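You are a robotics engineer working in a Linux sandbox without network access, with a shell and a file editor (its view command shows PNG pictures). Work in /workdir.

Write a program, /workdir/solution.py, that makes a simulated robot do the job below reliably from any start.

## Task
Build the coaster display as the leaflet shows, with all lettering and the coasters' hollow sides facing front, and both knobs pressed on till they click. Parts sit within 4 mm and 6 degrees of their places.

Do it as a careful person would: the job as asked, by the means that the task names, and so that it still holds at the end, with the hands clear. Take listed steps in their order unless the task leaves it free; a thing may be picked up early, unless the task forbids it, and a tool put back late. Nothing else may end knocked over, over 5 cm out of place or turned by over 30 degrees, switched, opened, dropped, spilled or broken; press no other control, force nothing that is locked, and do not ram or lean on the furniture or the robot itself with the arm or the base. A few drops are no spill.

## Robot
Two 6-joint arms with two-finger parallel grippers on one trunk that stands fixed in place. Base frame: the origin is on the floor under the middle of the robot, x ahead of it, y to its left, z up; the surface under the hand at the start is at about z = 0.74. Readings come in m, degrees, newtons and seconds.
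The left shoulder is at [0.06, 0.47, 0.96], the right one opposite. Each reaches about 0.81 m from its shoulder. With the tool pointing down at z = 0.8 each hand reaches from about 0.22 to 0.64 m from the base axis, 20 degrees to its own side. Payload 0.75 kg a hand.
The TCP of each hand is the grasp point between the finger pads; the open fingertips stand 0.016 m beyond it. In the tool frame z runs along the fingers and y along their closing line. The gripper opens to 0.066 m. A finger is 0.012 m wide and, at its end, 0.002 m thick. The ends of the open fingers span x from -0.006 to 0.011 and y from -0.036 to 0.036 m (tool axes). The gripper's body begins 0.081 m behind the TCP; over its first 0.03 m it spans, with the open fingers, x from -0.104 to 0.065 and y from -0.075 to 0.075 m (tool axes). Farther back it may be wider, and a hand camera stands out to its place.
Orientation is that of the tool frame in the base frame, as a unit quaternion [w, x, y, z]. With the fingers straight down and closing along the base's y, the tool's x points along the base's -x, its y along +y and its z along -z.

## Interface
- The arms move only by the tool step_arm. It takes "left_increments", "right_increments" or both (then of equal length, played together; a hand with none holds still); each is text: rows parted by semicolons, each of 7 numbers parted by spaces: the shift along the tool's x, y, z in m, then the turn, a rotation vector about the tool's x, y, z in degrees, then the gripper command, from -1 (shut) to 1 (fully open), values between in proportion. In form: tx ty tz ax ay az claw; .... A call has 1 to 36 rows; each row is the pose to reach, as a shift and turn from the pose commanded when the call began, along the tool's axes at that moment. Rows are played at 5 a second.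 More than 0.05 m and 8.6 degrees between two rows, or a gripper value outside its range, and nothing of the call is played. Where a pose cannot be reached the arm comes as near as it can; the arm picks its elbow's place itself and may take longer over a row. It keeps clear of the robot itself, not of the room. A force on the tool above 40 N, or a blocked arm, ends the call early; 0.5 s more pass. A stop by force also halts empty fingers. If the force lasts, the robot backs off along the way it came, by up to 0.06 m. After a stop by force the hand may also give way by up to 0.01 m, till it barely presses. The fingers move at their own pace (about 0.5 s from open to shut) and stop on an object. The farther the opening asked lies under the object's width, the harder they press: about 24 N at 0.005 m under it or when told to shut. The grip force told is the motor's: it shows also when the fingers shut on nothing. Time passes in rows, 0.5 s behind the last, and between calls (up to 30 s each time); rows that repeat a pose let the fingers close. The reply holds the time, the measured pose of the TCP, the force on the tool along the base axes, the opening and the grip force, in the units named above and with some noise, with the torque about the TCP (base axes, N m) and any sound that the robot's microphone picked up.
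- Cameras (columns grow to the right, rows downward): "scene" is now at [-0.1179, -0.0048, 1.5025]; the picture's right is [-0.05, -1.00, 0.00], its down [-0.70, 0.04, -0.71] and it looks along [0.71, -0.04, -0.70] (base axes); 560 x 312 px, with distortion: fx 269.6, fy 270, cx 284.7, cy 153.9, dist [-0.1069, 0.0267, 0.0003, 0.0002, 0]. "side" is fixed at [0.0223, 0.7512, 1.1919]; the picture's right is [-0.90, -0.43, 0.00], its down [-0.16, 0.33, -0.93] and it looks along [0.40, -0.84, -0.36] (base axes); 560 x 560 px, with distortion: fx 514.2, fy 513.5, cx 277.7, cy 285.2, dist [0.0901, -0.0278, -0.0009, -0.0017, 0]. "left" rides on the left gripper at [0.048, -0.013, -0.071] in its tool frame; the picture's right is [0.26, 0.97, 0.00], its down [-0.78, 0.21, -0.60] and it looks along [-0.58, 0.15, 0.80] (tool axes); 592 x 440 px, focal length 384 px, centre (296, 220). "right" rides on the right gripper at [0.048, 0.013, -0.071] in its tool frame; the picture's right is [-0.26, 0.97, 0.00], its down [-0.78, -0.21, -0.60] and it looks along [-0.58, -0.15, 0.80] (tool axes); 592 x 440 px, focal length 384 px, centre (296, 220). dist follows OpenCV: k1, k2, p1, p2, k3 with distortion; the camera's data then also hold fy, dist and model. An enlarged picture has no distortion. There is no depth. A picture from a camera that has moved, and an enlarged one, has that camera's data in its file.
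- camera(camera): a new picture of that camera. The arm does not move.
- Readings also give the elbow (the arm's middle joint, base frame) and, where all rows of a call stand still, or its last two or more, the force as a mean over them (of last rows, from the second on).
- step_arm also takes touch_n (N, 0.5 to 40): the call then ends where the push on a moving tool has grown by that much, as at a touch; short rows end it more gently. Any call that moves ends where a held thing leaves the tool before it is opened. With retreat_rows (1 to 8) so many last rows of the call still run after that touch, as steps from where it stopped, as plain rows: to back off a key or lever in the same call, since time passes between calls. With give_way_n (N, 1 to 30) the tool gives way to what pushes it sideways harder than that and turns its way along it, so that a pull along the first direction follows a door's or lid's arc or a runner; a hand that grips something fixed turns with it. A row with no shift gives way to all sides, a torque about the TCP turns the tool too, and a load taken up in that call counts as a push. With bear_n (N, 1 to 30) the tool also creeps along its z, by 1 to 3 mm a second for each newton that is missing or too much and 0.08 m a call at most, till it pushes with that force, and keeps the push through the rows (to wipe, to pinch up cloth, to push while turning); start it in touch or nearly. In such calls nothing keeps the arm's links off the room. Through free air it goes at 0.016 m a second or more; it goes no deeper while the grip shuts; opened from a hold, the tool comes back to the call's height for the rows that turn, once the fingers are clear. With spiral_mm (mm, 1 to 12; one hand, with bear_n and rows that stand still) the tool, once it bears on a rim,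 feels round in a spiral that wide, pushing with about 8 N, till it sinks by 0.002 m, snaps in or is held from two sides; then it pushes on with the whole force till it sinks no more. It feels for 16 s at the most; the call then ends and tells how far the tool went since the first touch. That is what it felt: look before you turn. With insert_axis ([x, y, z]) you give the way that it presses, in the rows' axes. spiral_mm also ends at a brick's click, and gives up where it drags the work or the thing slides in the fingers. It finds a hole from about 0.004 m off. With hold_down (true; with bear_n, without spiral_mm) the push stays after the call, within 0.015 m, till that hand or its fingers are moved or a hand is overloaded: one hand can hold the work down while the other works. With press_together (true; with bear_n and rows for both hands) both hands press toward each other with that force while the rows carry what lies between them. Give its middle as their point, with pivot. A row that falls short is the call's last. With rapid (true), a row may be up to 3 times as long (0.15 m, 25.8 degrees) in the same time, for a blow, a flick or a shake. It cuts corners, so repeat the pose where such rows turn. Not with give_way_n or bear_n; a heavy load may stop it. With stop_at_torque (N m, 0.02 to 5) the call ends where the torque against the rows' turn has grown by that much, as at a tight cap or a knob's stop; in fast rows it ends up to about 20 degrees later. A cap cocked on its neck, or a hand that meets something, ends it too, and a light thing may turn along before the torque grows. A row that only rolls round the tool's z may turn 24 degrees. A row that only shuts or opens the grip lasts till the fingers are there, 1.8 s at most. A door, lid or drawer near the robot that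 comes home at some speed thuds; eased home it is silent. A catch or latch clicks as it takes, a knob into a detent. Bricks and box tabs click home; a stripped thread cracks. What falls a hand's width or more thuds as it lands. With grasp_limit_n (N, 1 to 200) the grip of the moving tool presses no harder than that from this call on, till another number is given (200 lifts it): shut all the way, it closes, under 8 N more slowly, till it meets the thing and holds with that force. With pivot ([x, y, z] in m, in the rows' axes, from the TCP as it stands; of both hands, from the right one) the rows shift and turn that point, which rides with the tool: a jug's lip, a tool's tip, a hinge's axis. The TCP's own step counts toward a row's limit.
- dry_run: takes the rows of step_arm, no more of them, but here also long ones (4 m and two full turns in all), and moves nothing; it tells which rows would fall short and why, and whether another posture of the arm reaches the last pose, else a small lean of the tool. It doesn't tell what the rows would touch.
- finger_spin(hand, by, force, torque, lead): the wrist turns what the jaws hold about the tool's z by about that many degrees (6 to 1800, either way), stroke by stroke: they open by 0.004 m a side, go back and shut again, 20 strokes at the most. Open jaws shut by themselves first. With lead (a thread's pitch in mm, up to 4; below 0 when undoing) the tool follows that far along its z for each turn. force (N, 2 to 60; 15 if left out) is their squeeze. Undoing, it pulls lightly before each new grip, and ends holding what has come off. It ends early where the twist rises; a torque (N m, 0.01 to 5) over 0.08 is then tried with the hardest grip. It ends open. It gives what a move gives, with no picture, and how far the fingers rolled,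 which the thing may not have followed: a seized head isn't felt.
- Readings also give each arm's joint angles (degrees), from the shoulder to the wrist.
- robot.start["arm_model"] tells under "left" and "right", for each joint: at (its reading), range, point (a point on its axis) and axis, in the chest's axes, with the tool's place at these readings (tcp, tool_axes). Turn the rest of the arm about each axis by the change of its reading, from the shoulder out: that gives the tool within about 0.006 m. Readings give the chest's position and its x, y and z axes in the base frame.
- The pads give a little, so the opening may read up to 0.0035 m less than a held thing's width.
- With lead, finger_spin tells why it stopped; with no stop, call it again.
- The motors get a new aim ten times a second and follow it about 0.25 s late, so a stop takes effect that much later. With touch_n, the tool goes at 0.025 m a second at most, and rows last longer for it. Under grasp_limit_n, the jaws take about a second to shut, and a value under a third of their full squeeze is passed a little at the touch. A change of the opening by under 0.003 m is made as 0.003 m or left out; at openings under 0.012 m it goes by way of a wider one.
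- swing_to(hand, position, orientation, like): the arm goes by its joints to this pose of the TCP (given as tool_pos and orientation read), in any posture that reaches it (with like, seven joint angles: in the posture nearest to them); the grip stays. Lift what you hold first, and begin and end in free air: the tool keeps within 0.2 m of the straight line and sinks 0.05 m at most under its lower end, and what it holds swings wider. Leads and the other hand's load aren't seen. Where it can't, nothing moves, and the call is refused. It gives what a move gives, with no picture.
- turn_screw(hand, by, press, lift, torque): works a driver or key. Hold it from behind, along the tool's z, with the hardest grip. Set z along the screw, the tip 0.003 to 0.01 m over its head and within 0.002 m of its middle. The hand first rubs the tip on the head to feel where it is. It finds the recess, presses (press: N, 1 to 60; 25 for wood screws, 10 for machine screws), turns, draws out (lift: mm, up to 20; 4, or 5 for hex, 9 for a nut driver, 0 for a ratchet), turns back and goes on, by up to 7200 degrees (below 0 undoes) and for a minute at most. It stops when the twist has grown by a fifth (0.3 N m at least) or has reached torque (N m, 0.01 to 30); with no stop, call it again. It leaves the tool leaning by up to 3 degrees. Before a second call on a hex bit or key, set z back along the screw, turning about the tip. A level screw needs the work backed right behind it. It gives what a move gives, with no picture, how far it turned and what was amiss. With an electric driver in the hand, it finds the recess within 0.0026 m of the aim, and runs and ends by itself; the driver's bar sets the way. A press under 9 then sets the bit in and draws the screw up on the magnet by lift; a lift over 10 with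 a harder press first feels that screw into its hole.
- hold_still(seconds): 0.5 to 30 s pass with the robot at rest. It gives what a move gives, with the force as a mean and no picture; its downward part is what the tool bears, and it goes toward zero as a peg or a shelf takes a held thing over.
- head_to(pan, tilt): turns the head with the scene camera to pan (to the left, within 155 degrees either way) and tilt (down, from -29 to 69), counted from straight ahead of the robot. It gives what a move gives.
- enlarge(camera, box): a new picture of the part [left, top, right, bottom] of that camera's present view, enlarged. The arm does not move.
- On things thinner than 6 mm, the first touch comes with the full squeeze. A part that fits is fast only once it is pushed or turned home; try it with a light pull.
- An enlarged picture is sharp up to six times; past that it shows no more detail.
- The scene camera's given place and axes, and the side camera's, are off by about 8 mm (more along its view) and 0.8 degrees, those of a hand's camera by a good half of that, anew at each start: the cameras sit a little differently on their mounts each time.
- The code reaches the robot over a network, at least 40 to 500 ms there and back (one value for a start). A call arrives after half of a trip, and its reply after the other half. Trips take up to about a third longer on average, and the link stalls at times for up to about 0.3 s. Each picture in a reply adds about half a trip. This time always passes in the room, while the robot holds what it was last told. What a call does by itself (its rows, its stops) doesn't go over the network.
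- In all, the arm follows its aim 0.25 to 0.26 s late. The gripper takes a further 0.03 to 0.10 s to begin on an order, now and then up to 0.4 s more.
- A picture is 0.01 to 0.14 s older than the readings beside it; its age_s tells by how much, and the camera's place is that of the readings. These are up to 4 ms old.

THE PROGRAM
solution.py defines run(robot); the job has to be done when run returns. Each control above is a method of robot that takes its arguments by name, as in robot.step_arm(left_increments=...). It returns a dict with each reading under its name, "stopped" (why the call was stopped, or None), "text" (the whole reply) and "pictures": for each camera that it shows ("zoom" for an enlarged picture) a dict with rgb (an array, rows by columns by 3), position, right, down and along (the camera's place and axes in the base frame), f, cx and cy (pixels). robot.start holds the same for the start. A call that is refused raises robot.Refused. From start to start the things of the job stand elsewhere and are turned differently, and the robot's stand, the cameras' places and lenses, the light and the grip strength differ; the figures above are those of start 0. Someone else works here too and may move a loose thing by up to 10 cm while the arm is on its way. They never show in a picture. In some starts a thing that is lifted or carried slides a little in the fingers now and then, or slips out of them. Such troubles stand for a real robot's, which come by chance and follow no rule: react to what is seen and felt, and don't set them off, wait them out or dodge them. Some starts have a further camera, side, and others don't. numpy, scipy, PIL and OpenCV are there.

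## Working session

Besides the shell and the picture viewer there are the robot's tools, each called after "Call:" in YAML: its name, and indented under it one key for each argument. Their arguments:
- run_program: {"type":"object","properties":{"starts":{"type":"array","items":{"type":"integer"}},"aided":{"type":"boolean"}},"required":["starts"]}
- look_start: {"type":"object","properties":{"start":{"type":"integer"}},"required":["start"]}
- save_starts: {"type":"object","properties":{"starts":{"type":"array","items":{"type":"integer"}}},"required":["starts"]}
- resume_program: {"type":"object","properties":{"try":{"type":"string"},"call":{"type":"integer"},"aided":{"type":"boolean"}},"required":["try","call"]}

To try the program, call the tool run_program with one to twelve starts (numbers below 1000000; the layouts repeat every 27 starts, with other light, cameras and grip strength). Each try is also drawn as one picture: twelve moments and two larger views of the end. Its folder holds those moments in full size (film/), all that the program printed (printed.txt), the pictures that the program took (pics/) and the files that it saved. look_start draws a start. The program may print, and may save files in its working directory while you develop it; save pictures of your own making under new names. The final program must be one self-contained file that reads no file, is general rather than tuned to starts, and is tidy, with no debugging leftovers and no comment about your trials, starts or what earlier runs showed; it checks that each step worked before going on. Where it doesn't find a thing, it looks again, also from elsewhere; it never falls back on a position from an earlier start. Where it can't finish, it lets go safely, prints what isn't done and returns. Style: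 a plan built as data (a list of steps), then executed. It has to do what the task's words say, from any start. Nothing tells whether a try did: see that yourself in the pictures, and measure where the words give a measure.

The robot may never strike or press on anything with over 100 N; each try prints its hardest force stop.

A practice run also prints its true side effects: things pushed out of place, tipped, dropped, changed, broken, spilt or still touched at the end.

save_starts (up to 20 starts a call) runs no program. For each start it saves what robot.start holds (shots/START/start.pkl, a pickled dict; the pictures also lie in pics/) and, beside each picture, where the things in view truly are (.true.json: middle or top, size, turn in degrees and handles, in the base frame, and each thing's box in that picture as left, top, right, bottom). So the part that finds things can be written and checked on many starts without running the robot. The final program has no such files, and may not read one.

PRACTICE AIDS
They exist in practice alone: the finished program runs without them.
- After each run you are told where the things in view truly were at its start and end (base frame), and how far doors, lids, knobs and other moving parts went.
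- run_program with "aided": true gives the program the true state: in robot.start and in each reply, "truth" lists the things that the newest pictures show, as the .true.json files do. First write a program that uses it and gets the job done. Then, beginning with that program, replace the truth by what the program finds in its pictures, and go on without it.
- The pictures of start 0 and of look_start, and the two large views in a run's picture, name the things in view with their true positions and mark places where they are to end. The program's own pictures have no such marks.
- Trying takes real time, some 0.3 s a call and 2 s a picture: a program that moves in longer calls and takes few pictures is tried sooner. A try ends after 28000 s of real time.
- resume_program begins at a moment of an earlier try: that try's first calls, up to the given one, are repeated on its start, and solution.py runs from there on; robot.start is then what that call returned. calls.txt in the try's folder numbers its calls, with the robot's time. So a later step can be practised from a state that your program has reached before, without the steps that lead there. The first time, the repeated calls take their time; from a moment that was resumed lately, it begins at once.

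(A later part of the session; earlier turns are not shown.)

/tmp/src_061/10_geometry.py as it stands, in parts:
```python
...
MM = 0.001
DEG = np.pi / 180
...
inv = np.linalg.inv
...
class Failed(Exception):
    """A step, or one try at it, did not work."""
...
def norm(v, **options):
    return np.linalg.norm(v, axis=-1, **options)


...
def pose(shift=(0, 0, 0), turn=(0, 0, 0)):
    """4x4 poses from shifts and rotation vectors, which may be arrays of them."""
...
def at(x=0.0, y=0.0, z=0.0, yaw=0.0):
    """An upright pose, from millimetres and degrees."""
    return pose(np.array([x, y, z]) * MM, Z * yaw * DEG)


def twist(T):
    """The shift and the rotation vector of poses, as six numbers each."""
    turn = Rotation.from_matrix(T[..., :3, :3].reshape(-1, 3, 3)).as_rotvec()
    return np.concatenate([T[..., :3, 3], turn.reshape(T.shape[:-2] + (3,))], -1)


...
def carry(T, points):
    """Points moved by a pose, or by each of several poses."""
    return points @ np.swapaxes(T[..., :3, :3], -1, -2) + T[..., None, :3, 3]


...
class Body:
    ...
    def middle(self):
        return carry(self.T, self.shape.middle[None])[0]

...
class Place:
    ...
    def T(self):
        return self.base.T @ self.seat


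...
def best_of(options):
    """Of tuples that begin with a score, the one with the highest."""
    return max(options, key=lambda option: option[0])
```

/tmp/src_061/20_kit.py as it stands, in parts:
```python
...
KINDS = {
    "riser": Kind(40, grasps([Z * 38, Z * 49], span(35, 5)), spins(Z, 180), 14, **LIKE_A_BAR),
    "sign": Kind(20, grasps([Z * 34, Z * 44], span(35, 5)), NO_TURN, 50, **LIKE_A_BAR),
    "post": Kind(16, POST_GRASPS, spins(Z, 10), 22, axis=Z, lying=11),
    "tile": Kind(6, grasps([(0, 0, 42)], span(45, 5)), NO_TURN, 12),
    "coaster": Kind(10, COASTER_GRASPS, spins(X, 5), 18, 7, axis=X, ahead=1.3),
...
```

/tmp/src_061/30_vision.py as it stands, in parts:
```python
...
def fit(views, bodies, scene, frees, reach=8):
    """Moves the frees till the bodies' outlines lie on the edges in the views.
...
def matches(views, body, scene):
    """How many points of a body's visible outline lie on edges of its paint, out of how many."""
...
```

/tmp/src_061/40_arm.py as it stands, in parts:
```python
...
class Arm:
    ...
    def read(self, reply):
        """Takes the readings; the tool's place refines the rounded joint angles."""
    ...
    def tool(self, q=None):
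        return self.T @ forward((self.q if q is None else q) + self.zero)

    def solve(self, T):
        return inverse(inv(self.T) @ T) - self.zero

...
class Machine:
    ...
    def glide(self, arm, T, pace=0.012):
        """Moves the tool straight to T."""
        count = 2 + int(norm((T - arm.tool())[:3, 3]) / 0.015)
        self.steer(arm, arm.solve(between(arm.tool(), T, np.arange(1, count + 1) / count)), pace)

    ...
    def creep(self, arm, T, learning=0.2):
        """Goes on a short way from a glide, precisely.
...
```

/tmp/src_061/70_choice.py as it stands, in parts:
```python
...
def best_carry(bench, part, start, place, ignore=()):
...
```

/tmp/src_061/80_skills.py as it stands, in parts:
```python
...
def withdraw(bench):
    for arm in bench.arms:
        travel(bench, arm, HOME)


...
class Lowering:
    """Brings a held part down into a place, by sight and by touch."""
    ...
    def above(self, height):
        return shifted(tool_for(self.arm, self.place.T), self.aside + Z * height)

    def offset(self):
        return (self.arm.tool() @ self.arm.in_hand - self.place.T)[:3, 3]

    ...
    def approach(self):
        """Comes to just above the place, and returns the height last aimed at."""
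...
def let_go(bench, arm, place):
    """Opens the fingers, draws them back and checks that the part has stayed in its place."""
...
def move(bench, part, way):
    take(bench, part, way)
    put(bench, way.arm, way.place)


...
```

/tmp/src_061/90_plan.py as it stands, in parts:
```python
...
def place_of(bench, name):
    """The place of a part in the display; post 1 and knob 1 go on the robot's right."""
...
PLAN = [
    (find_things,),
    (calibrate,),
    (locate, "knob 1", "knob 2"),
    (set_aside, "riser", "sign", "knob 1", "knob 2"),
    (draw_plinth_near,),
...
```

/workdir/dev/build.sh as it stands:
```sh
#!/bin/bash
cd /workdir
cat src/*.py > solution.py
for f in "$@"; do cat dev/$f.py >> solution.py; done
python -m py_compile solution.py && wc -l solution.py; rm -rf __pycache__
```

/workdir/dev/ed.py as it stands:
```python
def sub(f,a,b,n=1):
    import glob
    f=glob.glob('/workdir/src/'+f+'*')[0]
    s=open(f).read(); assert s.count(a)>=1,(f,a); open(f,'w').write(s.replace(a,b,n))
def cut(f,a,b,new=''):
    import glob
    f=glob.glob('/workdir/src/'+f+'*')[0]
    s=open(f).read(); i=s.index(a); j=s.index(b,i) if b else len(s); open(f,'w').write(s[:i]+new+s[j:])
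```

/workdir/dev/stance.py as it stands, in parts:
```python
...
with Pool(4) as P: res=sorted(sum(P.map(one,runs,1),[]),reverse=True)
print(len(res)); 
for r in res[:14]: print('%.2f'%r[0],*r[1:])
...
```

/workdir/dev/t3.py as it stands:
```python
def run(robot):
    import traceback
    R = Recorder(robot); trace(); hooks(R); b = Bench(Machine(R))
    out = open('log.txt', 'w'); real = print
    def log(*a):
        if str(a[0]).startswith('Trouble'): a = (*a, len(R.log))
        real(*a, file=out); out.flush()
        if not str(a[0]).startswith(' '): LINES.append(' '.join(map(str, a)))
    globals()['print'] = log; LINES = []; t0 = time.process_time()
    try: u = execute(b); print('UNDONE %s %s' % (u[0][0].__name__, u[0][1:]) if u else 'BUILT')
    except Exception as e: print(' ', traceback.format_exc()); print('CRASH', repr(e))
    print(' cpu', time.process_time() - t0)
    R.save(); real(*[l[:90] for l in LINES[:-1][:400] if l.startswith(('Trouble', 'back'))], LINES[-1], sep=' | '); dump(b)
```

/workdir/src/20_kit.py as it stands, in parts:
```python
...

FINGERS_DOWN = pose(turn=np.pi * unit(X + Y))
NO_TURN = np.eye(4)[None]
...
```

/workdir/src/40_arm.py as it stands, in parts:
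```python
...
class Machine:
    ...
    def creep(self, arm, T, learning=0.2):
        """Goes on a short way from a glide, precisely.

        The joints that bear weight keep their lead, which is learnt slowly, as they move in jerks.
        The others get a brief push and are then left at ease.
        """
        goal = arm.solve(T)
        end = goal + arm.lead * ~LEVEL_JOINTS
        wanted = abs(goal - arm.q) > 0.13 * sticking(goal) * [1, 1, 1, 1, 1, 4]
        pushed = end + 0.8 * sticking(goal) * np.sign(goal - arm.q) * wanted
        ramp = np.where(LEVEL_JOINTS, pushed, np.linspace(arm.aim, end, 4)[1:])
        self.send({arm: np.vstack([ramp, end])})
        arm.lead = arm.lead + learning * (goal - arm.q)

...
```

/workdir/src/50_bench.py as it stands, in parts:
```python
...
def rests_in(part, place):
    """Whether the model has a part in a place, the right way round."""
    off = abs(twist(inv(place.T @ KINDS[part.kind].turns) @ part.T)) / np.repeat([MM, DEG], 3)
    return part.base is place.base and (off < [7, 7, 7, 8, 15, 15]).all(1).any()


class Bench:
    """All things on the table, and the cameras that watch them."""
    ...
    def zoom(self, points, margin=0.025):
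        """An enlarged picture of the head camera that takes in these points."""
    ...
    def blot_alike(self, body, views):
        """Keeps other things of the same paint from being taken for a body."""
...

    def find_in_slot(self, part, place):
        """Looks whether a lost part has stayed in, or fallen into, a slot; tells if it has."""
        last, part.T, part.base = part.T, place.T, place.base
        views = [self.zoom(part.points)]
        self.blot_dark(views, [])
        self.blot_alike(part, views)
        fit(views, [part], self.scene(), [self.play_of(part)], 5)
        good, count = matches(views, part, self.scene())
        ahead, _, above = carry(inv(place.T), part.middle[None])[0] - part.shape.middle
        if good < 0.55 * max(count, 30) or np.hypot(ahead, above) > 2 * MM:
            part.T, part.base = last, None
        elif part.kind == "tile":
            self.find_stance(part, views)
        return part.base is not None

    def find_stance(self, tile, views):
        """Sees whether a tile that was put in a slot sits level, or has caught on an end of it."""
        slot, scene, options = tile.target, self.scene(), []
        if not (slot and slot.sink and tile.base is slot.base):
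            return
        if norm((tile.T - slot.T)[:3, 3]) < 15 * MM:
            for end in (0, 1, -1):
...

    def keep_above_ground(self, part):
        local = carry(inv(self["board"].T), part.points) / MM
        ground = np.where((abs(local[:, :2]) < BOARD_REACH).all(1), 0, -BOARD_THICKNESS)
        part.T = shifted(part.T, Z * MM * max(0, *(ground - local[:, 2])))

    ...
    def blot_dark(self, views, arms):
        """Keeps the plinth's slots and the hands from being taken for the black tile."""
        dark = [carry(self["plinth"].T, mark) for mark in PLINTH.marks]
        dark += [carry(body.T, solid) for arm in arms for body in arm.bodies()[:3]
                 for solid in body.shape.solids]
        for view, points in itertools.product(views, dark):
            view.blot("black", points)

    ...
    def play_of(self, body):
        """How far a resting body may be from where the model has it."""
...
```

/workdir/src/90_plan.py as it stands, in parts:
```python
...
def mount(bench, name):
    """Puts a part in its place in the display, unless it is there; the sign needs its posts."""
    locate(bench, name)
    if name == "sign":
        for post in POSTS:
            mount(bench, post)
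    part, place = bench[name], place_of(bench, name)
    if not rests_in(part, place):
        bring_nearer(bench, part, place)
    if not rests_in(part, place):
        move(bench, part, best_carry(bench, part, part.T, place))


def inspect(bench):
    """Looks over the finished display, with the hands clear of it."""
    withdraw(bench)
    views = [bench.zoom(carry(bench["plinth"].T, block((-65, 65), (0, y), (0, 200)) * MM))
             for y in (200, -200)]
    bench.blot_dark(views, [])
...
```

```bash
cd /workdir; sed -i 's/^print(len(res)); /bad=[r for r in res if r[0]==9]; res=[r for r in res if r[0]!=9]; print(len(res),len(bad),sorted({r[1][:3] for r in bad}))/' dev/stance.py; OMP_NUM_THREADS=1 python dev/stance.py 03 04 05
cat > dev/t11.py <<'E'


# tiles are first let down beside their slots; short plan
def inject11(robot):
    rng = np.random.default_rng(int(abs(robot.start['left_tool_pos'][1]) * 1e4 + robot.start['pictures']['scene']['f'] * 100)); old_put = put
    todo = {'black tile', 'white tile'}
    def my_put(bench, arm, place):
        part = arm.held
        if part.name not in todo or place.base.kind != 'plinth': return old_put(bench, arm, place)
        todo.remove(part.name); part.target = place
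        aside = place.T[:3, 1] * rng.choice([-1, 1]) * rng.uniform(5, 7) * MM
        low = Lowering(bench, arm, place, aside); level = low.approach()
        while low.offset()[2] > 5.5 * MM and level > -10 * MM:
            level -= 3 * MM; bench.machine.creep(arm, low.above(level), 0)
        print('back TEST', part.name, np.round(aside / MM), np.round(low.offset() / MM))
        try: let_go(bench, arm, low.place)
        finally:
            print('back z', [round(t['centre'][2], 3) for t in bench.machine.robot.truth if part.name.split()[0] + ' price' in t['name']])
    globals()['put'] = my_put
del PLAN[8:]; del PLAN[5:7]
_run = run
def run(robot):
    inject11(robot); _run(robot)
E
dev/build.sh debug t3 t11
```

```text
78 17 ['033']
0.97 050_start339 43 b [47, 33, 46] 0.71
0.87 038_start1004 43 b [31, 27, 21] 1.0
0.86 044_start205 49 b [30, 21, 26] 0.98
0.84 048_start53 54 w [92, 61, 77] 0.87
0.83 050_start68 43 w [108, 81, 90] 0.92
0.83 048_start95 43 w [108, 79, 90] 0.93
0.83 038_start176 43 w [103, 75, 85] 0.92
0.82 044_start362 49 b [60, 49, 43] 0.99
0.82 052_start98 54 b [66, 54, 45] 1.0
0.80 046_start2042 43 b [29, 22, 23] 0.75
0.80 051_start87 43 b [77, 62, 58] 0.99
0.80 049_start37 46 b [31, 23, 25] 0.96
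0.80 037_start1002 43 b [32, 25, 20] 1.0
0.80 039_start71 48 b [42, 24, 34] 1.0
median 0.6949712
2610 solution.py
```

Call:
run_program:
  starts: [3026,339,1004,205,53]
  aided: true

```text
start 3026: the program ran to its end; ended at 652 s after 426 calls; force stops 0; side effects: none; picture: runs/062_start3026/film.png
truly, at the start (base frame, m): terrazzo display plinth middle [0.501, 0.001, 0.777], turned -89.0 degrees; slotted oak riser middle [0.376, -0.001, 0.771], turned -89.0 degrees; purple display coaster middle [0.394, -0.321, 0.8], turned -89.0 degrees; blue display coaster middle [0.556, -0.302, 0.8], turned -89.0 degrees; green display coaster middle [0.286, -0.323, 0.8], turned -89.0 degrees; yellow display coaster middle [0.448, -0.304, 0.8], turned -89.0 degrees; orange display coaster middle [0.34, -0.306, 0.8], turned -89.0 degrees; red display coaster middle [0.502, -0.319, 0.8], turned -89.0 degrees; sign post middle [0.525, 0.341, 0.852], turned -89.0 degrees; sign post middle [0.526, 0.271, 0.852], turned -89.0 degrees; header sign middle [0.296, -0.002, 0.769], turned -89.0 degrees; black price tile middle [0.346, 0.303, 0.774], turned -89.0 degrees; white price tile middle [0.286, 0.302, 0.774], turned -89.0 degrees; post knob middle [0.435, 0.34, 0.762], turned -89.0 degrees; post knob middle [0.418, 0.241, 0.762], turned -166.0 degrees; coaster display work board middle [0.416, -0.001, 0.753], turned -89.0 degrees
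truly, at the end (base frame, m): terrazzo display plinth middle [0.363, -0.003, 0.777], turned -91.0 degrees; slotted oak riser middle [0.432, -0.446, 0.763], turned 1.0 degrees; purple display coaster middle [0.393, -0.321, 0.8], turned -89.0 degrees; blue display coaster middle [0.555, -0.302, 0.8], turned -89.0 degrees; green display coaster middle [0.285, -0.323, 0.8], turned -89.0 degrees; yellow display coaster middle [0.447, -0.304, 0.8], turned -89.0 degrees; orange display coaster middle [0.339, -0.306, 0.8], turned -89.0 degrees; red display coaster middle [0.501, -0.319, 0.8], turned -89.0 degrees; sign post middle [0.524, 0.341, 0.852], turned -89.0 degrees; sign post middle [0.526, 0.271, 0.852], turned -89.0 degrees; header sign middle [0.416, 0.442, 0.76], turned -179.0 degrees; black price tile middle [0.316, 0.051, 0.8], turned -91.0 degrees; white price tile middle [0.315, -0.055, 0.8], turned -91.0 degrees; post knob middle [0.434, 0.34, 0.762], turned -89.0 degrees; post knob middle [0.417, 0.241, 0.762], turned -166.0 degrees; coaster display work board middle [0.415, -0.001, 0.753], turned -89.0 degrees
back TEST white tile [-0. -5. -0.] [  3. -13.  10.] | back z [0.806] | Trouble: the white tile did not stay in its place. 266 | Trouble: the white tile did not stay in its place. 327 | back TEST black tile [ 0.  6. -0.] [1. 2. 3.] | back z [0.8] | BUILT

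start 339: the program ran to its end; ended at 593 s after 403 calls; force stops 0; side effects: none; picture: runs/062_start339/film.png
truly, at the start (base frame, m): terrazzo display plinth middle [0.49, -0.026, 0.777], turned -89.0 degrees; slotted oak riser middle [0.365, -0.028, 0.771], turned -89.0 degrees; purple display coaster middle [0.383, -0.348, 0.8], turned -89.0 degrees; blue display coaster middle [0.545, -0.329, 0.8], turned -89.0 degrees; green display coaster middle [0.275, -0.35, 0.8], turned -89.0 degrees; yellow display coaster middle [0.437, -0.331, 0.8], turned -89.0 degrees; orange display coaster middle [0.329, -0.333, 0.8], turned -89.0 degrees; red display coaster middle [0.491, -0.346, 0.8], turned -89.0 degrees; sign post middle [0.515, 0.314, 0.852], turned -89.0 degrees; sign post middle [0.516, 0.244, 0.852], turned -89.0 degrees; header sign middle [0.285, -0.029, 0.769], turned -89.0 degrees; black price tile middle [0.336, 0.277, 0.774], turned -89.0 degrees; white price tile middle [0.276, 0.276, 0.774], turned -89.0 degrees; post knob middle [0.412, 0.288, 0.762], turned -62.0 degrees; post knob middle [0.426, 0.243, 0.762], turned -89.0 degrees; coaster display work board middle [0.405, -0.027, 0.753], turned -89.0 degrees
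truly, at the end (base frame, m): terrazzo display plinth middle [0.367, -0.013, 0.777], turned -85.0 degrees; slotted oak riser middle [0.422, -0.472, 0.763], turned -179.0 degrees; purple display coaster middle [0.383, -0.348, 0.8], turned -89.0 degrees; blue display coaster middle [0.545, -0.329, 0.8], turned -89.0 degrees; green display coaster middle [0.275, -0.35, 0.8], turned -89.0 degrees; yellow display coaster middle [0.437, -0.331, 0.8], turned -89.0 degrees; orange display coaster middle [0.329, -0.333, 0.8], turned -89.0 degrees; red display coaster middle [0.491, -0.346, 0.8], turned -89.0 degrees; sign post middle [0.514, 0.314, 0.852], turned -89.0 degrees; sign post middle [0.515, 0.244, 0.852], turned -89.0 degrees; header sign middle [0.407, 0.417, 0.76], turned -179.0 degrees; black price tile middle [0.315, 0.029, 0.807], turned -84.0 degrees; white price tile middle [0.323, -0.07, 0.8], turned -85.0 degrees; post knob middle [0.412, 0.288, 0.762], turned -62.0 degrees; post knob middle [0.425, 0.243, 0.762], turned -89.0 degrees; coaster display work board middle [0.405, -0.027, 0.753], turned -89.0 degrees
back TEST white tile [ 1. -7. -0.] [  4. -16.  11.] | back z [0.807] | Trouble: the white tile did not stay in its place. 264 | Trouble: step_arm was refused: row 1 steps farther than a row can; nothing moved. 310 | Trouble: a move ended early: the arm did not follow. 311 | back TEST black tile [ 0. -5. -0.] [  4. -11.  11.] | back z [0.807] | BUILT

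start 1004: the program ran to its end; ended at 573 s after 361 calls; force stops 0; side effects: none; picture: runs/062_start1004/film.png
truly, at the start (base frame, m): terrazzo display plinth middle [0.492, -0.001, 0.777], turned -90.0 degrees; slotted oak riser middle [0.367, -0.002, 0.771], turned -90.0 degrees; purple display coaster middle [0.381, -0.322, 0.8], turned -90.0 degrees; blue display coaster middle [0.543, -0.305, 0.8], turned -90.0 degrees; green display coaster middle [0.273, -0.322, 0.8], turned -90.0 degrees; yellow display coaster middle [0.435, -0.305, 0.8], turned -90.0 degrees; orange display coaster middle [0.327, -0.306, 0.8], turned -90.0 degrees; red display coaster middle [0.489, -0.321, 0.8], turned -90.0 degrees; sign post middle [0.521, 0.339, 0.852], turned -90.0 degrees; sign post middle [0.521, 0.269, 0.852], turned -90.0 degrees; header sign middle [0.277, 0.026, 0.769], turned 103.0 degrees; black price tile middle [0.341, 0.303, 0.774], turned -90.0 degrees; white price tile middle [0.281, 0.303, 0.774], turned -90.0 degrees; post knob middle [0.438, 0.358, 0.762], turned -23.0 degrees; post knob middle [0.431, 0.269, 0.762], turned -90.0 degrees; coaster display work board middle [0.407, -0.001, 0.753], turned -90.0 degrees
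truly, at the end (base frame, m): terrazzo display plinth middle [0.382, 0.0, 0.777], turned -89.0 degrees; slotted oak riser middle [0.419, -0.446, 0.763], turned 0.0 degrees; purple display coaster middle [0.381, -0.322, 0.8], turned -90.0 degrees; blue display coaster middle [0.543, -0.305, 0.8], turned -90.0 degrees; green display coaster middle [0.273, -0.322, 0.8], turned -90.0 degrees; yellow display coaster middle [0.435, -0.305, 0.8], turned -90.0 degrees; orange display coaster middle [0.327, -0.306, 0.8], turned -90.0 degrees; red display coaster middle [0.489, -0.321, 0.8], turned -90.0 degrees; sign post middle [0.521, 0.339, 0.852], turned -90.0 degrees; sign post middle [0.521, 0.269, 0.852], turned -90.0 degrees; header sign middle [0.415, 0.443, 0.76], turned -180.0 degrees; black price tile middle [0.334, 0.052, 0.8], turned -89.0 degrees; white price tile middle [0.334, -0.053, 0.8], turned -90.0 degrees; post knob middle [0.438, 0.358, 0.762], turned -23.0 degrees; post knob middle [0.431, 0.269, 0.762], turned -90.0 degrees; coaster display work board middle [0.407, -0.001, 0.753], turned -90.0 degrees
back TEST white tile [-0.  6. -0.] [ 0. -1.  1.] | back z [0.8] | back TEST black tile [ 0. -6. -0.] [  4. -11.  10.] | back z [0.806] | Trouble: the black tile did not stay in its place. 301 | BUILT

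start 205: the program ran to its end; ended at 609 s after 370 calls; force stops 0; side effects: cd price white on the floor; picture: runs/062_start205/film.png
truly, at the start (base frame, m): terrazzo display plinth middle [0.559, -0.076, 0.777], turned -91.0 degrees; slotted oak riser middle [0.434, -0.074, 0.771], turned -91.0 degrees; purple display coaster middle [0.444, -0.395, 0.8], turned -91.0 degrees; blue display coaster middle [0.606, -0.38, 0.8], turned -91.0 degrees; green display coaster middle [0.336, -0.393, 0.8], turned -91.0 degrees; yellow display coaster middle [0.498, -0.379, 0.8], turned -91.0 degrees; orange display coaster middle [0.39, -0.378, 0.8], turned -91.0 degrees; red display coaster middle [0.552, -0.396, 0.8], turned -91.0 degrees; sign post middle [0.593, 0.264, 0.852], turned -91.0 degrees; sign post middle [0.592, 0.194, 0.852], turned -91.0 degrees; header sign middle [0.309, -0.026, 0.769], turned -92.0 degrees; black price tile middle [0.413, 0.231, 0.774], turned -91.0 degrees; white price tile middle [0.353, 0.232, 0.774], turned -91.0 degrees; post knob middle [0.518, 0.275, 0.762], turned -6.0 degrees; post knob middle [0.502, 0.176, 0.762], turned 118.0 degrees; coaster display work board middle [0.474, -0.075, 0.753], turned -91.0 degrees
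truly, at the end (base frame, m): terrazzo display plinth middle [0.384, -0.043, 0.777], turned -89.0 degrees; slotted oak riser middle [0.48, -0.521, 0.763], turned -1.0 degrees; purple display coaster middle [0.443, -0.395, 0.8], turned -91.0 degrees; blue display coaster middle [0.605, -0.38, 0.8], turned -91.0 degrees; green display coaster middle [0.335, -0.393, 0.8], turned -91.0 degrees; yellow display coaster middle [0.497, -0.379, 0.8], turned -91.0 degrees; orange display coaster middle [0.389, -0.378, 0.8], turned -91.0 degrees; red display coaster middle [0.551, -0.396, 0.8], turned -91.0 degrees; sign post middle [0.592, 0.264, 0.852], turned -91.0 degrees; sign post middle [0.592, 0.194, 0.852], turned -91.0 degrees; header sign middle [0.491, 0.429, 0.76], turned 179.0 degrees; black price tile middle [0.336, 0.009, 0.8], turned -89.0 degrees; white price tile middle [0.188, -0.093, 0.021], turned -77.0 degrees; post knob middle [0.517, 0.275, 0.762], turned -6.0 degrees; post knob middle [0.501, 0.176, 0.762], turned 118.0 degrees; coaster display work board middle [0.474, -0.075, 0.753], turned -91.0 degrees
back TEST white tile [-0.  5. -0.] [ 4. -3. 12.] | back z [0.021] | back TEST black tile [ 0. -6.  0.] [  3. -13.  12.] | back z [0.806] | Trouble: the black tile did not stay in its place. 311 | BUILT

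start 53: the program ran to its end; ended at 473 s after 305 calls; force stops 0; side effects: none; picture: runs/062_start53/film.png
truly, at the start (base frame, m): terrazzo display plinth middle [0.574, -0.045, 0.777], turned 88.0 degrees; slotted oak riser middle [0.462, -0.131, 0.771], turned 93.0 degrees; purple display coaster middle [0.488, -0.376, 0.8], turned -89.0 degrees; blue display coaster middle [0.65, -0.356, 0.8], turned -89.0 degrees; green display coaster middle [0.38, -0.378, 0.8], turned -89.0 degrees; yellow display coaster middle [0.542, -0.358, 0.8], turned -89.0 degrees; orange display coaster middle [0.434, -0.361, 0.8], turned -89.0 degrees; red display coaster middle [0.596, -0.373, 0.8], turned -89.0 degrees; sign post middle [0.613, 0.288, 0.852], turned -89.0 degrees; sign post middle [0.615, 0.218, 0.852], turned -89.0 degrees; header sign middle [0.387, -0.058, 0.769], turned -89.0 degrees; black price tile middle [0.434, 0.248, 0.774], turned -89.0 degrees; white price tile middle [0.374, 0.247, 0.774], turned -89.0 degrees; post knob middle [0.531, 0.333, 0.762], turned 139.0 degrees; post knob middle [0.533, 0.226, 0.762], turned -35.0 degrees; coaster display work board middle [0.507, -0.055, 0.753], turned -89.0 degrees
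truly, at the end (base frame, m): terrazzo display plinth middle [0.41, -0.026, 0.777], turned 92.0 degrees; slotted oak riser middle [0.528, -0.5, 0.763], turned -179.0 degrees; purple display coaster middle [0.487, -0.376, 0.8], turned -89.0 degrees; blue display coaster middle [0.649, -0.355, 0.8], turned -89.0 degrees; green display coaster middle [0.379, -0.378, 0.8], turned -89.0 degrees; yellow display coaster middle [0.541, -0.358, 0.8], turned -89.0 degrees; orange display coaster middle [0.433, -0.361, 0.8], turned -89.0 degrees; red display coaster middle [0.595, -0.373, 0.8], turned -89.0 degrees; sign post middle [0.613, 0.288, 0.852], turned -89.0 degrees; sign post middle [0.614, 0.218, 0.852], turned -89.0 degrees; header sign middle [0.504, 0.39, 0.76], turned 2.0 degrees; black price tile middle [0.459, -0.077, 0.8], turned 92.0 degrees; white price tile middle [0.456, 0.029, 0.8], turned 91.0 degrees; post knob middle [0.53, 0.333, 0.762], turned 139.0 degrees; post knob middle [0.532, 0.226, 0.762], turned -35.0 degrees; coaster display work board middle [0.506, -0.055, 0.753], turned -89.0 degrees
back TEST black tile [-0.  6.  0.] [-0. -1.  4.] | back z [0.8] | back TEST white tile [-0.  6.  0.] [ 0. -1.  0.] | back z [0.8] | BUILT
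```

```bash
cd /workdir; for s in 339 205 3026; do echo == $s; grep -A40 "take.*tile" runs/062_start$s/log.txt | grep -v "^--" | cut -c1-130 | awk '/look/{print "  look",$2,$3,$5; next} {print}' | tr '\n' ';' | cut -c1-1800; echo; done; cat dev/looks.py
```

```text
== 339
 > take white tile left 0.2 t=350 call 222;  look 14 white 0.97;  look 15 white 0.99; > put white tile on plinth t=380 call 238;  look 16 white 0.73;  look 17 white 0.92;back TEST white tile [ 1. -7. -0.] [  4. -16.  11.]; > let_go white tile off [  3.9  -15.83  10.91] t=408 call 259;  look 18 white 0.57;back z [0.807];Trouble: the white tile did not stay in its place. 264; > take white tile right 0.0 t=427 call 282;  look 19 white 0.79;  look 20 white 0.76; > put white tile on plinth t=459 call 298;  look 21 white 0.58;  look 22 white 0.94;   behind 17.5;Trouble: step_arm was refused: row 1 steps farther than a row can; nothing moved. 310;Trouble: a move ended early: the arm did not follow. 311; > put white tile on plinth t=484 call 314;  look 23 white 0.83;  look 24 white 0.90;  look 25 white 0.89; > let_go white tile off [-0.81  4.06  0.03] t=513 call 337;  look 26 white 0.95; > take black tile left 0.0 t=530 call 360;  look 27 black 0.95;  look 28 black 1.00; > put black tile on plinth t=558 call 376;  look 29 black 0.52;  look 30 black 0.52;back TEST black tile [ 0. -5. -0.] [  4. -11.  11.]; > let_go black tile off [  3.99 -11.44  10.55] t=586 call 397;  look 31 black 0.57;back z [0.807];BUILT; cpu 73.823760523;

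== 205
 > take white tile left 0.1 t=394 call 227;  look 14 white 1.00;  look 15 white 1.00; > put white tile on plinth t=427 call 243;  look 16 white 0.80;  look 17 white 0.98;back TEST white tile [-0.  5. -0.] [ 4. -3. 12.]; > let_go white tile off [ 4.29 -2.81 11.54] t=459 call 264;  look 18 white 0.43;back z [0.021]; > take black tile left 0.0 t=467 call 269;  look 19 black 1.00;  look 20 black 1.00; > put black tile on plinth t=490 call 285;  look 21 black 1.00;  look 22 black 0.98;back TEST black tile [ 0. -6.  0.] [  3. -13.  12.]; > let_go black tile off [  2.86 -13.25  12.25] t=521 call 306;  look 23 black 1.00;back z [0.806];Trouble: the black tile did not stay in its place. 311; > take black tile left 0.0 t=542 call 329;  look 24 black 1.00;  look 25 black 0.98; > put black tile on plinth t=576 call 345;  look 26 black 0.94;  look 27 black 0.94;  look 28 black 0.93; > let_go black tile off [-0.3  -0.78  0.57] t=602 call 365;  look 29 black 1.00;BUILT; cpu 64.530679522;

== 3026
 > take white tile left 0.0 t=374 call 224;  look 14 white 0.94;  look 15 white 0.99; > put white tile on plinth t=404 call 240;  look 16 white 0.90;  look 17 white 1.00;back TEST white tile [-0. -5. -0.] [  3. -13.  10.]; > let_go white tile off [  2.6  -13.18  10.35] t=435 call 261;  look 18 white 0.97;back z [0.806];Trouble: the white tile did not stay in its place. 266; > take white tile right 0.0 t=454 call 284;  look 19 white 0.93;  look 20 white 0.70; > put white tile on plinth t=484 call 300;  look 21 white 0.72;  look 22 white 0.97;  look 23 white 0.86; > let_go white tile off [1.46 5.81 5.38] t=516 call 322;  look 24 white 0.90;Trouble: the white tile did not stay in its place. 327; > take white tile right 0.0 t=533 call 345;  look 25 white 0.95;  look 26 white 0.79; > put white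 tile on plinth t=565 call 361;  look 27 white 0.85;  look 28 white 1.00;  look 29 white 0.83; > let_go white tile off [ 0.09  1.67 -0.61] t=590 call 382;  look 30 white 0.89; > take black tile left 0.0 t=596 call 387;  look 31 black 1.00;  look 32 black 1.00; > put black tile on plinth t=624 call 404;  look 33 black 0.93;  look 34 black 0.96;back TEST black tile [ 0.  6. -0.] [1. 2. 3.]; > let_go black tile off [0.7  1.6  3.38] t=646 call 421;  look 35 black 0.92;back z [0.8];BUILT; cpu 75.422091229;

import sys,glob,pickle,cv2,numpy as np
# usage: looks.py run i j k ...
L=pickle.load(open(glob.glob(f'/workdir/runs/{sys.argv[1]}*/looks.pkl')[0],'rb'))
ims=[cv2.imdecode(L[int(i)],1) for i in sys.argv[2:]]
W=max(i.shape[1] for i in ims); ims=[cv2.copyMakeBorder(i,0,0,0,W-i.shape[1],0) for i in ims]
c=2 if len(ims)>3 else 1
ims+=[ims[0]*0]*(-len(ims)%c)
cv2.imwrite('/workdir/dev/a.png',np.vstack([np.hstack(ims[i:i+c]) for i in range(0,len(ims),c)]))
```

```bash
cd /workdir; python dev/looks.py 062_start339 18 22 29 30 31 26; cp dev/a.png dev/b.png; python dev/looks.py 062_start205 17 18 23
```

```text
(no output)
```

View /workdir/dev/b.png

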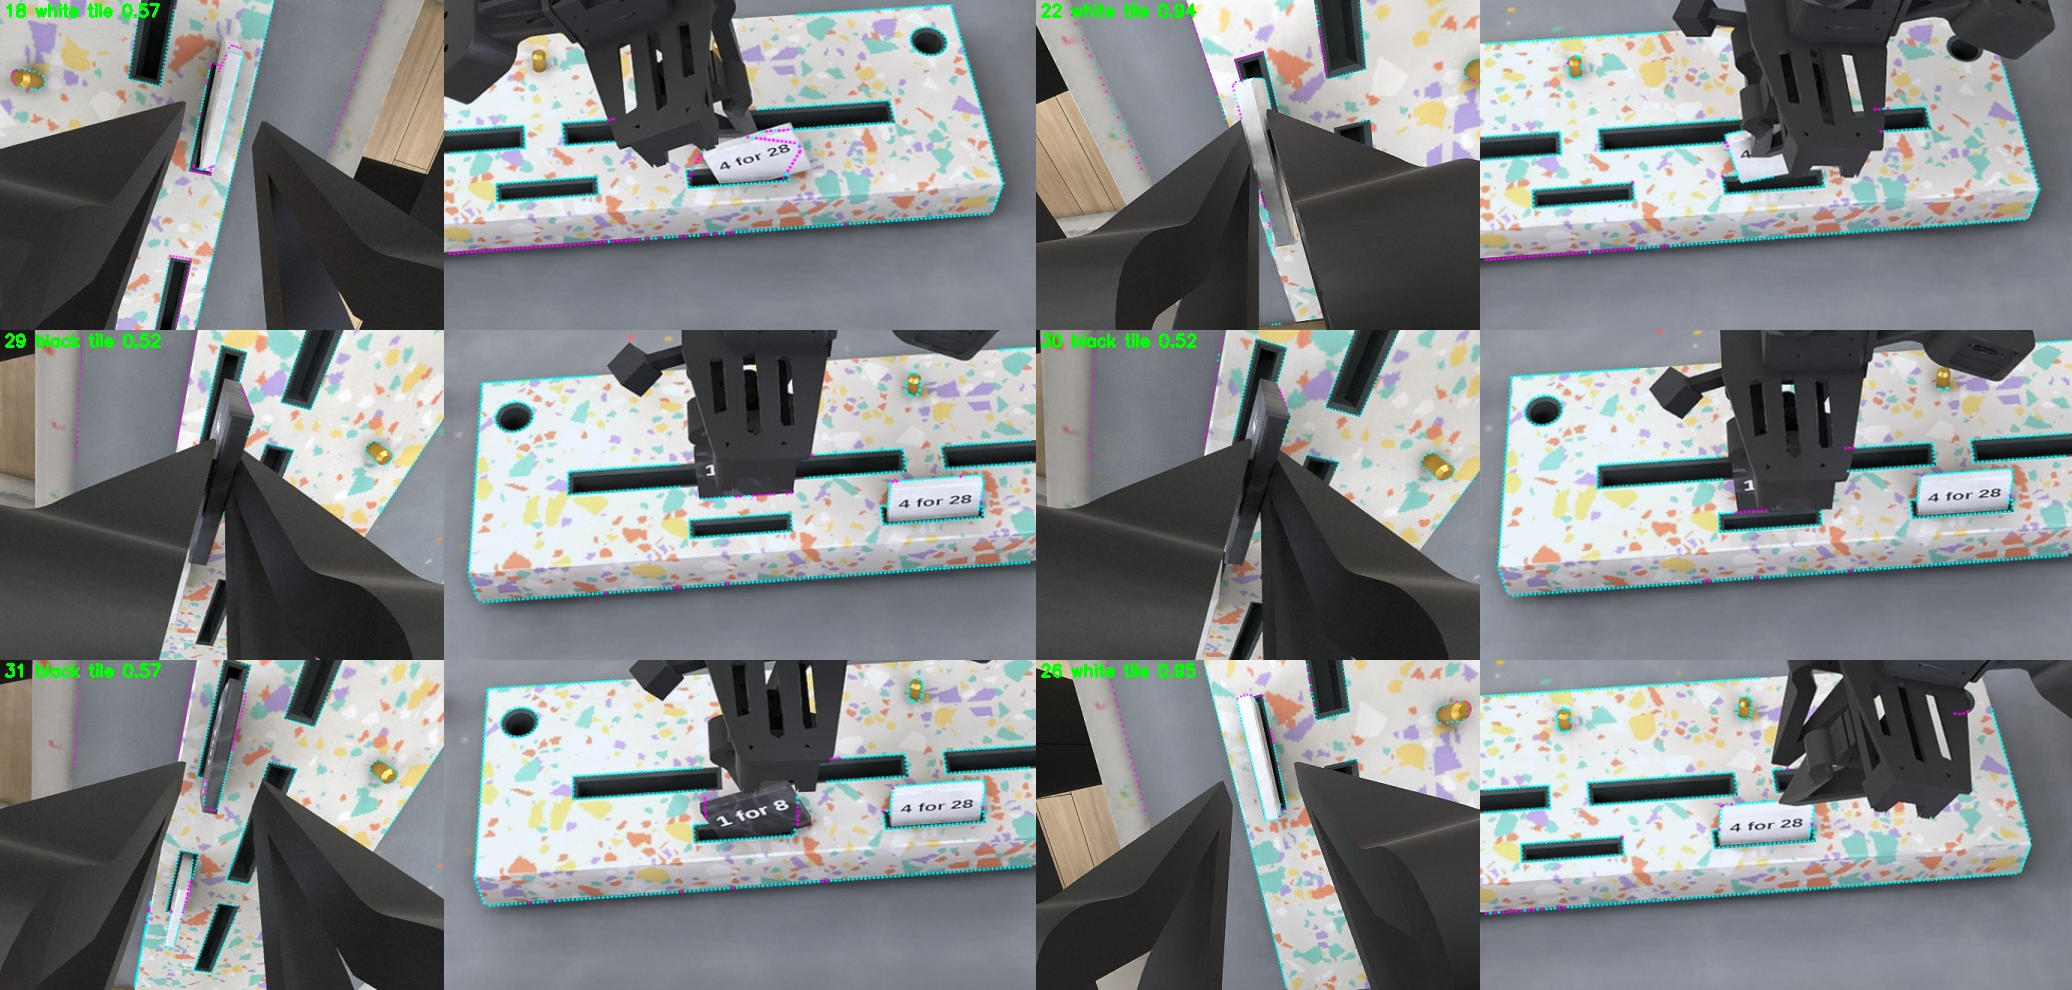

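View /workdir/dev/a.png

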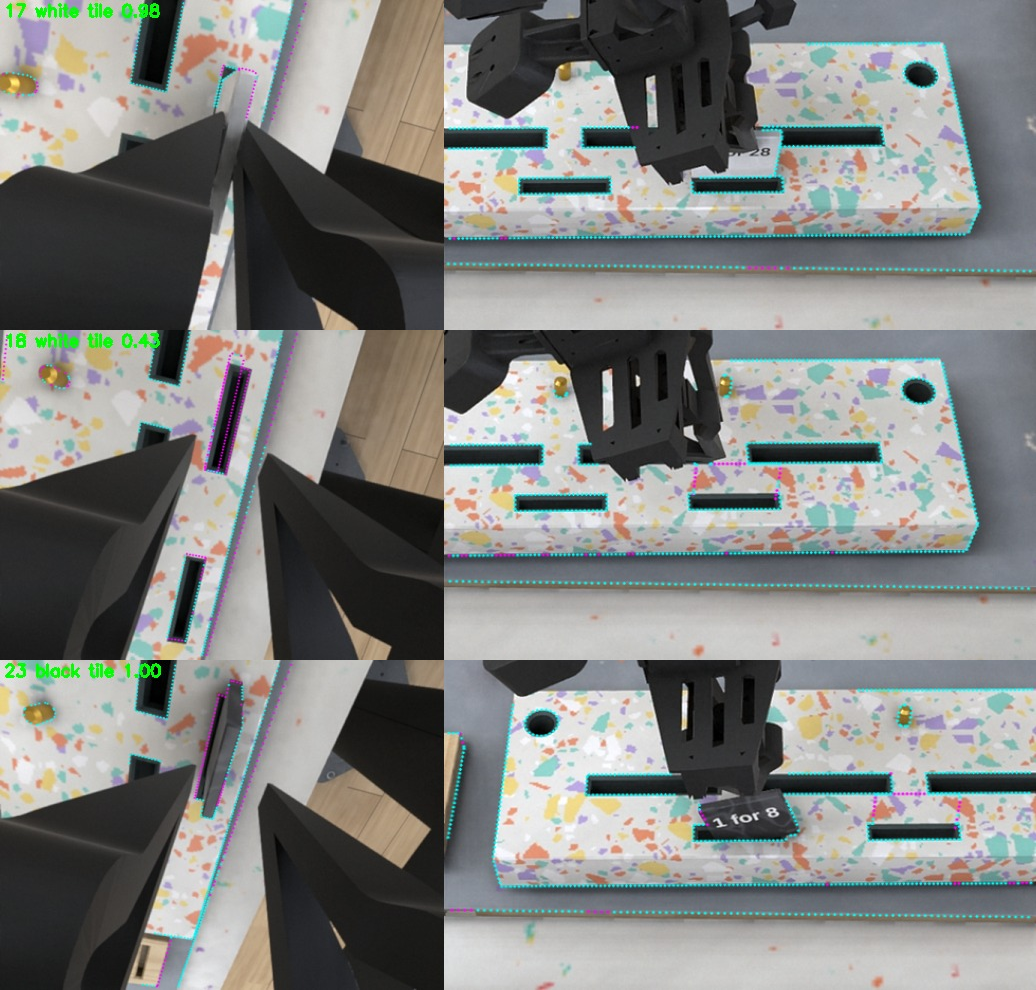

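```bash
cd /workdir; cp /tmp/src_061/50_bench.py src/50_bench.py; cat > dev/x.py <<'E'
exec(open('/workdir/dev/ed.py').read())
sub('50','''    off = abs(twist(inv(place.T @ KINDS[part.kind].turns) @ part.T))
    return part.base is place.base and (off < np.repeat([7 * MM, 15 * DEG], 3)).all(1).any()
''','''    off = abs(twist(inv(place.T @ KINDS[part.kind].turns) @ part.T)) / np.repeat([MM, DEG], 3)
    return part.base is place.base and (off < [7, 7, 7, 8, 15, 15]).all(1).any()
''')
cut('50','    def find_in_slot(','    def keep_above_ground','''    def find_in_slot(self, part, place):
        """Looks whether a part is in a slot, be it only by a corner; tells if it is."""
        last, part.T, part.base = part.T, place.T, place.base
        views, scene = [self.zoom(part.points)], self.scene()
        self.blot_dark(views, [])
        self.blot_alike(part, views)

        def tried(T, favour):
            part.T = T
            fit(views, [part], scene, [self.play_of(part)], 5)
            good, count = matches(views, part, scene)
            ahead, _, above = carry(inv(T), part.middle[None])[0] - part.shape.middle
            return favour * good / max(count, 30) * (np.hypot(ahead, above) < 2 * MM), part.T

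        caught = place.T @ CAUGHT_TILE if part.kind == "tile" else []
        shown, part.T = best_of([tried(place.T, 1), *(tried(T, 0.9) for T in caught)])
        if shown < 0.55:
            part.T, part.base = last, None
        return part.base is not None

''')
sub('20','''FINGERS_DOWN =''','''# A tile that has caught on an end of its slot leans by some angle, with one corner on the floor.
CAUGHT_TILE = np.array([
    at(y=end * (28 - 12 / np.tan(lean))) @ pose(turn=X * end * lean) @ at(y=end * 25)
    for end in (1, -1) for lean in np.array([14, 15.5, 17, 19, 21, 24]) * DEG])

FINGERS_DOWN =''')
sub('90','''        move(bench, part, best_carry(bench, part, part.T, place))


def inspect''','''        move(bench, part, best_carry(bench, part, part.T, place))
    if part.kind == "tile":     # a hand near it hides too much of it
        withdraw(bench)
        if not (bench.find_in_slot(part, place) and rests_in(part, place)):
            raise Failed(f"the {name} does not sit level in its slot")


def inspect''')
sub('40','''        goal = arm.solve(T)
        end = goal''','''        if norm(twist(inv(arm.tool()) @ T)[3:]) > 6 * DEG:
            self.glide(arm, T, 0.003)
        goal = arm.solve(T)
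        end = goal''')
E
python dev/x.py; diff /tmp/src_061/80_skills.py src/80_skills.py; grep -n "creep(" src/*.py; grep -n "def travel" -A22 src/60_paths.py
cat >> dev/t11.py <<'E'
_fis = Bench.find_in_slot
def fis(self, part, place):
    old = best_of; got = []
    def spy(o): o = list(o); got.append([x[0] for x in o]); return old(o)
    globals()['best_of'] = spy
    try: r = _fis(self, part, place)
    finally: globals()['best_of'] = old
    print('back slot', part.name[:1], '%.2f %.2f' % (got[-1][0], max(got[-1][1:] or [0])), [round(t['centre'][2], 3) for t in self.machine.robot.truth if part.name.split()[0] + ' price' in t['name']])
    return r
Bench.find_in_slot = fis
_mount = mount
def mount2(bench, name):
    part = bench[name]
    if part.base is bench['board'] and not part.target:
        T = part.T; withdraw(bench); bench.find_in_slot(part, place_of(bench, name)); part.T, part.base = T, bench['board']
    _mount(bench, name)
PLAN[-1] = (mount2, *PLAN[-1][1:])
E
sed -i 's/rng.uniform(5, 7)/rng.uniform(4.5, 6.5)/; s/level > -10 \* MM/level > 3 * MM/; s/^del PLAN\[8:\]; del PLAN\[5:7\]/del PLAN[8:]; del PLAN[6]/' dev/t11.py; dev/build.sh debug t3 t11
```

```text
src/40_arm.py:301:    def creep(self, arm, T, learning=0.2):
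src/80_skills.py:28:        machine.creep(arm, goal, 0.3)
src/80_skills.py:99:            self.machine.creep(arm, self.above(level))
src/80_skills.py:111:            self.machine.creep(arm, self.above(level), 0)
src/80_skills.py:158:            self.machine.creep(self.arm, self.above(level), 0)
95:def travel(bench, arm, goal):
96-    """Takes an arm to these joint angles by a clear way."""
97-    arm.set_errors(arm.errors)
98-    pace = 0.03 if arm.held else 0.045
99-    way = paced([[arm.q, *Space(bench, arm).route(goal)]], 0.8 * pace)[0]
100-    rising = (np.diff([arm.q, *way], axis=0) < 0) * [0, 1, 0, 0, 0, 0]
101-    bench.machine.play({arm: way - sag(way) - rising * sticking(way)}, pace)
102-
103-
104-def viewpoints(bench, arm, point, box, count):
105-    """Joint angles, unlike one another, from which the hand camera sees about that point.
106-
107-    The camera stays in a box, whose y is counted toward the arm's own side.
108-    """
109-    target = point + RANDOM.uniform(-1, 1, (3000, 3)) * [0.05, 0.08, 0]
110-    eye = RANDOM.uniform(*box, (3000, 3)) * [1, SIDES[arm.side], 1]
111-    along = unit(target - eye)
112-    right = unit(np.cross(RANDOM.normal(size=(3000, 3)), along))
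113-    cameras = pose(eye)
114-    cameras[:, :3, :3] = np.stack([right, np.cross(along, right), along], -1)
115-    q = arm.solve(cameras @ pose(turn=-X * 12 * DEG) @ inv(arm.mount))
116-    q = q[(joint_room(q) > 5 * DEG) & (arm.tool(q)[:, 2, 2] < -0.25)]
117-    q = q[Space(bench, arm).gaps(q) > 0.039]
2629 solution.py
```

```bash
cd /workdir; sed -i 's/T)\[3:\]) > 6 \* DEG:/T)[3:]) > 8 * DEG:/' src/40_arm.py; sed -i "s/if l.startswith(('Trouble', 'back'))/if l.startswith(('Trouble', 'back'))/" dev/t3.py; dev/build.sh debug t3 t11
```

```text
2629 solution.py
```

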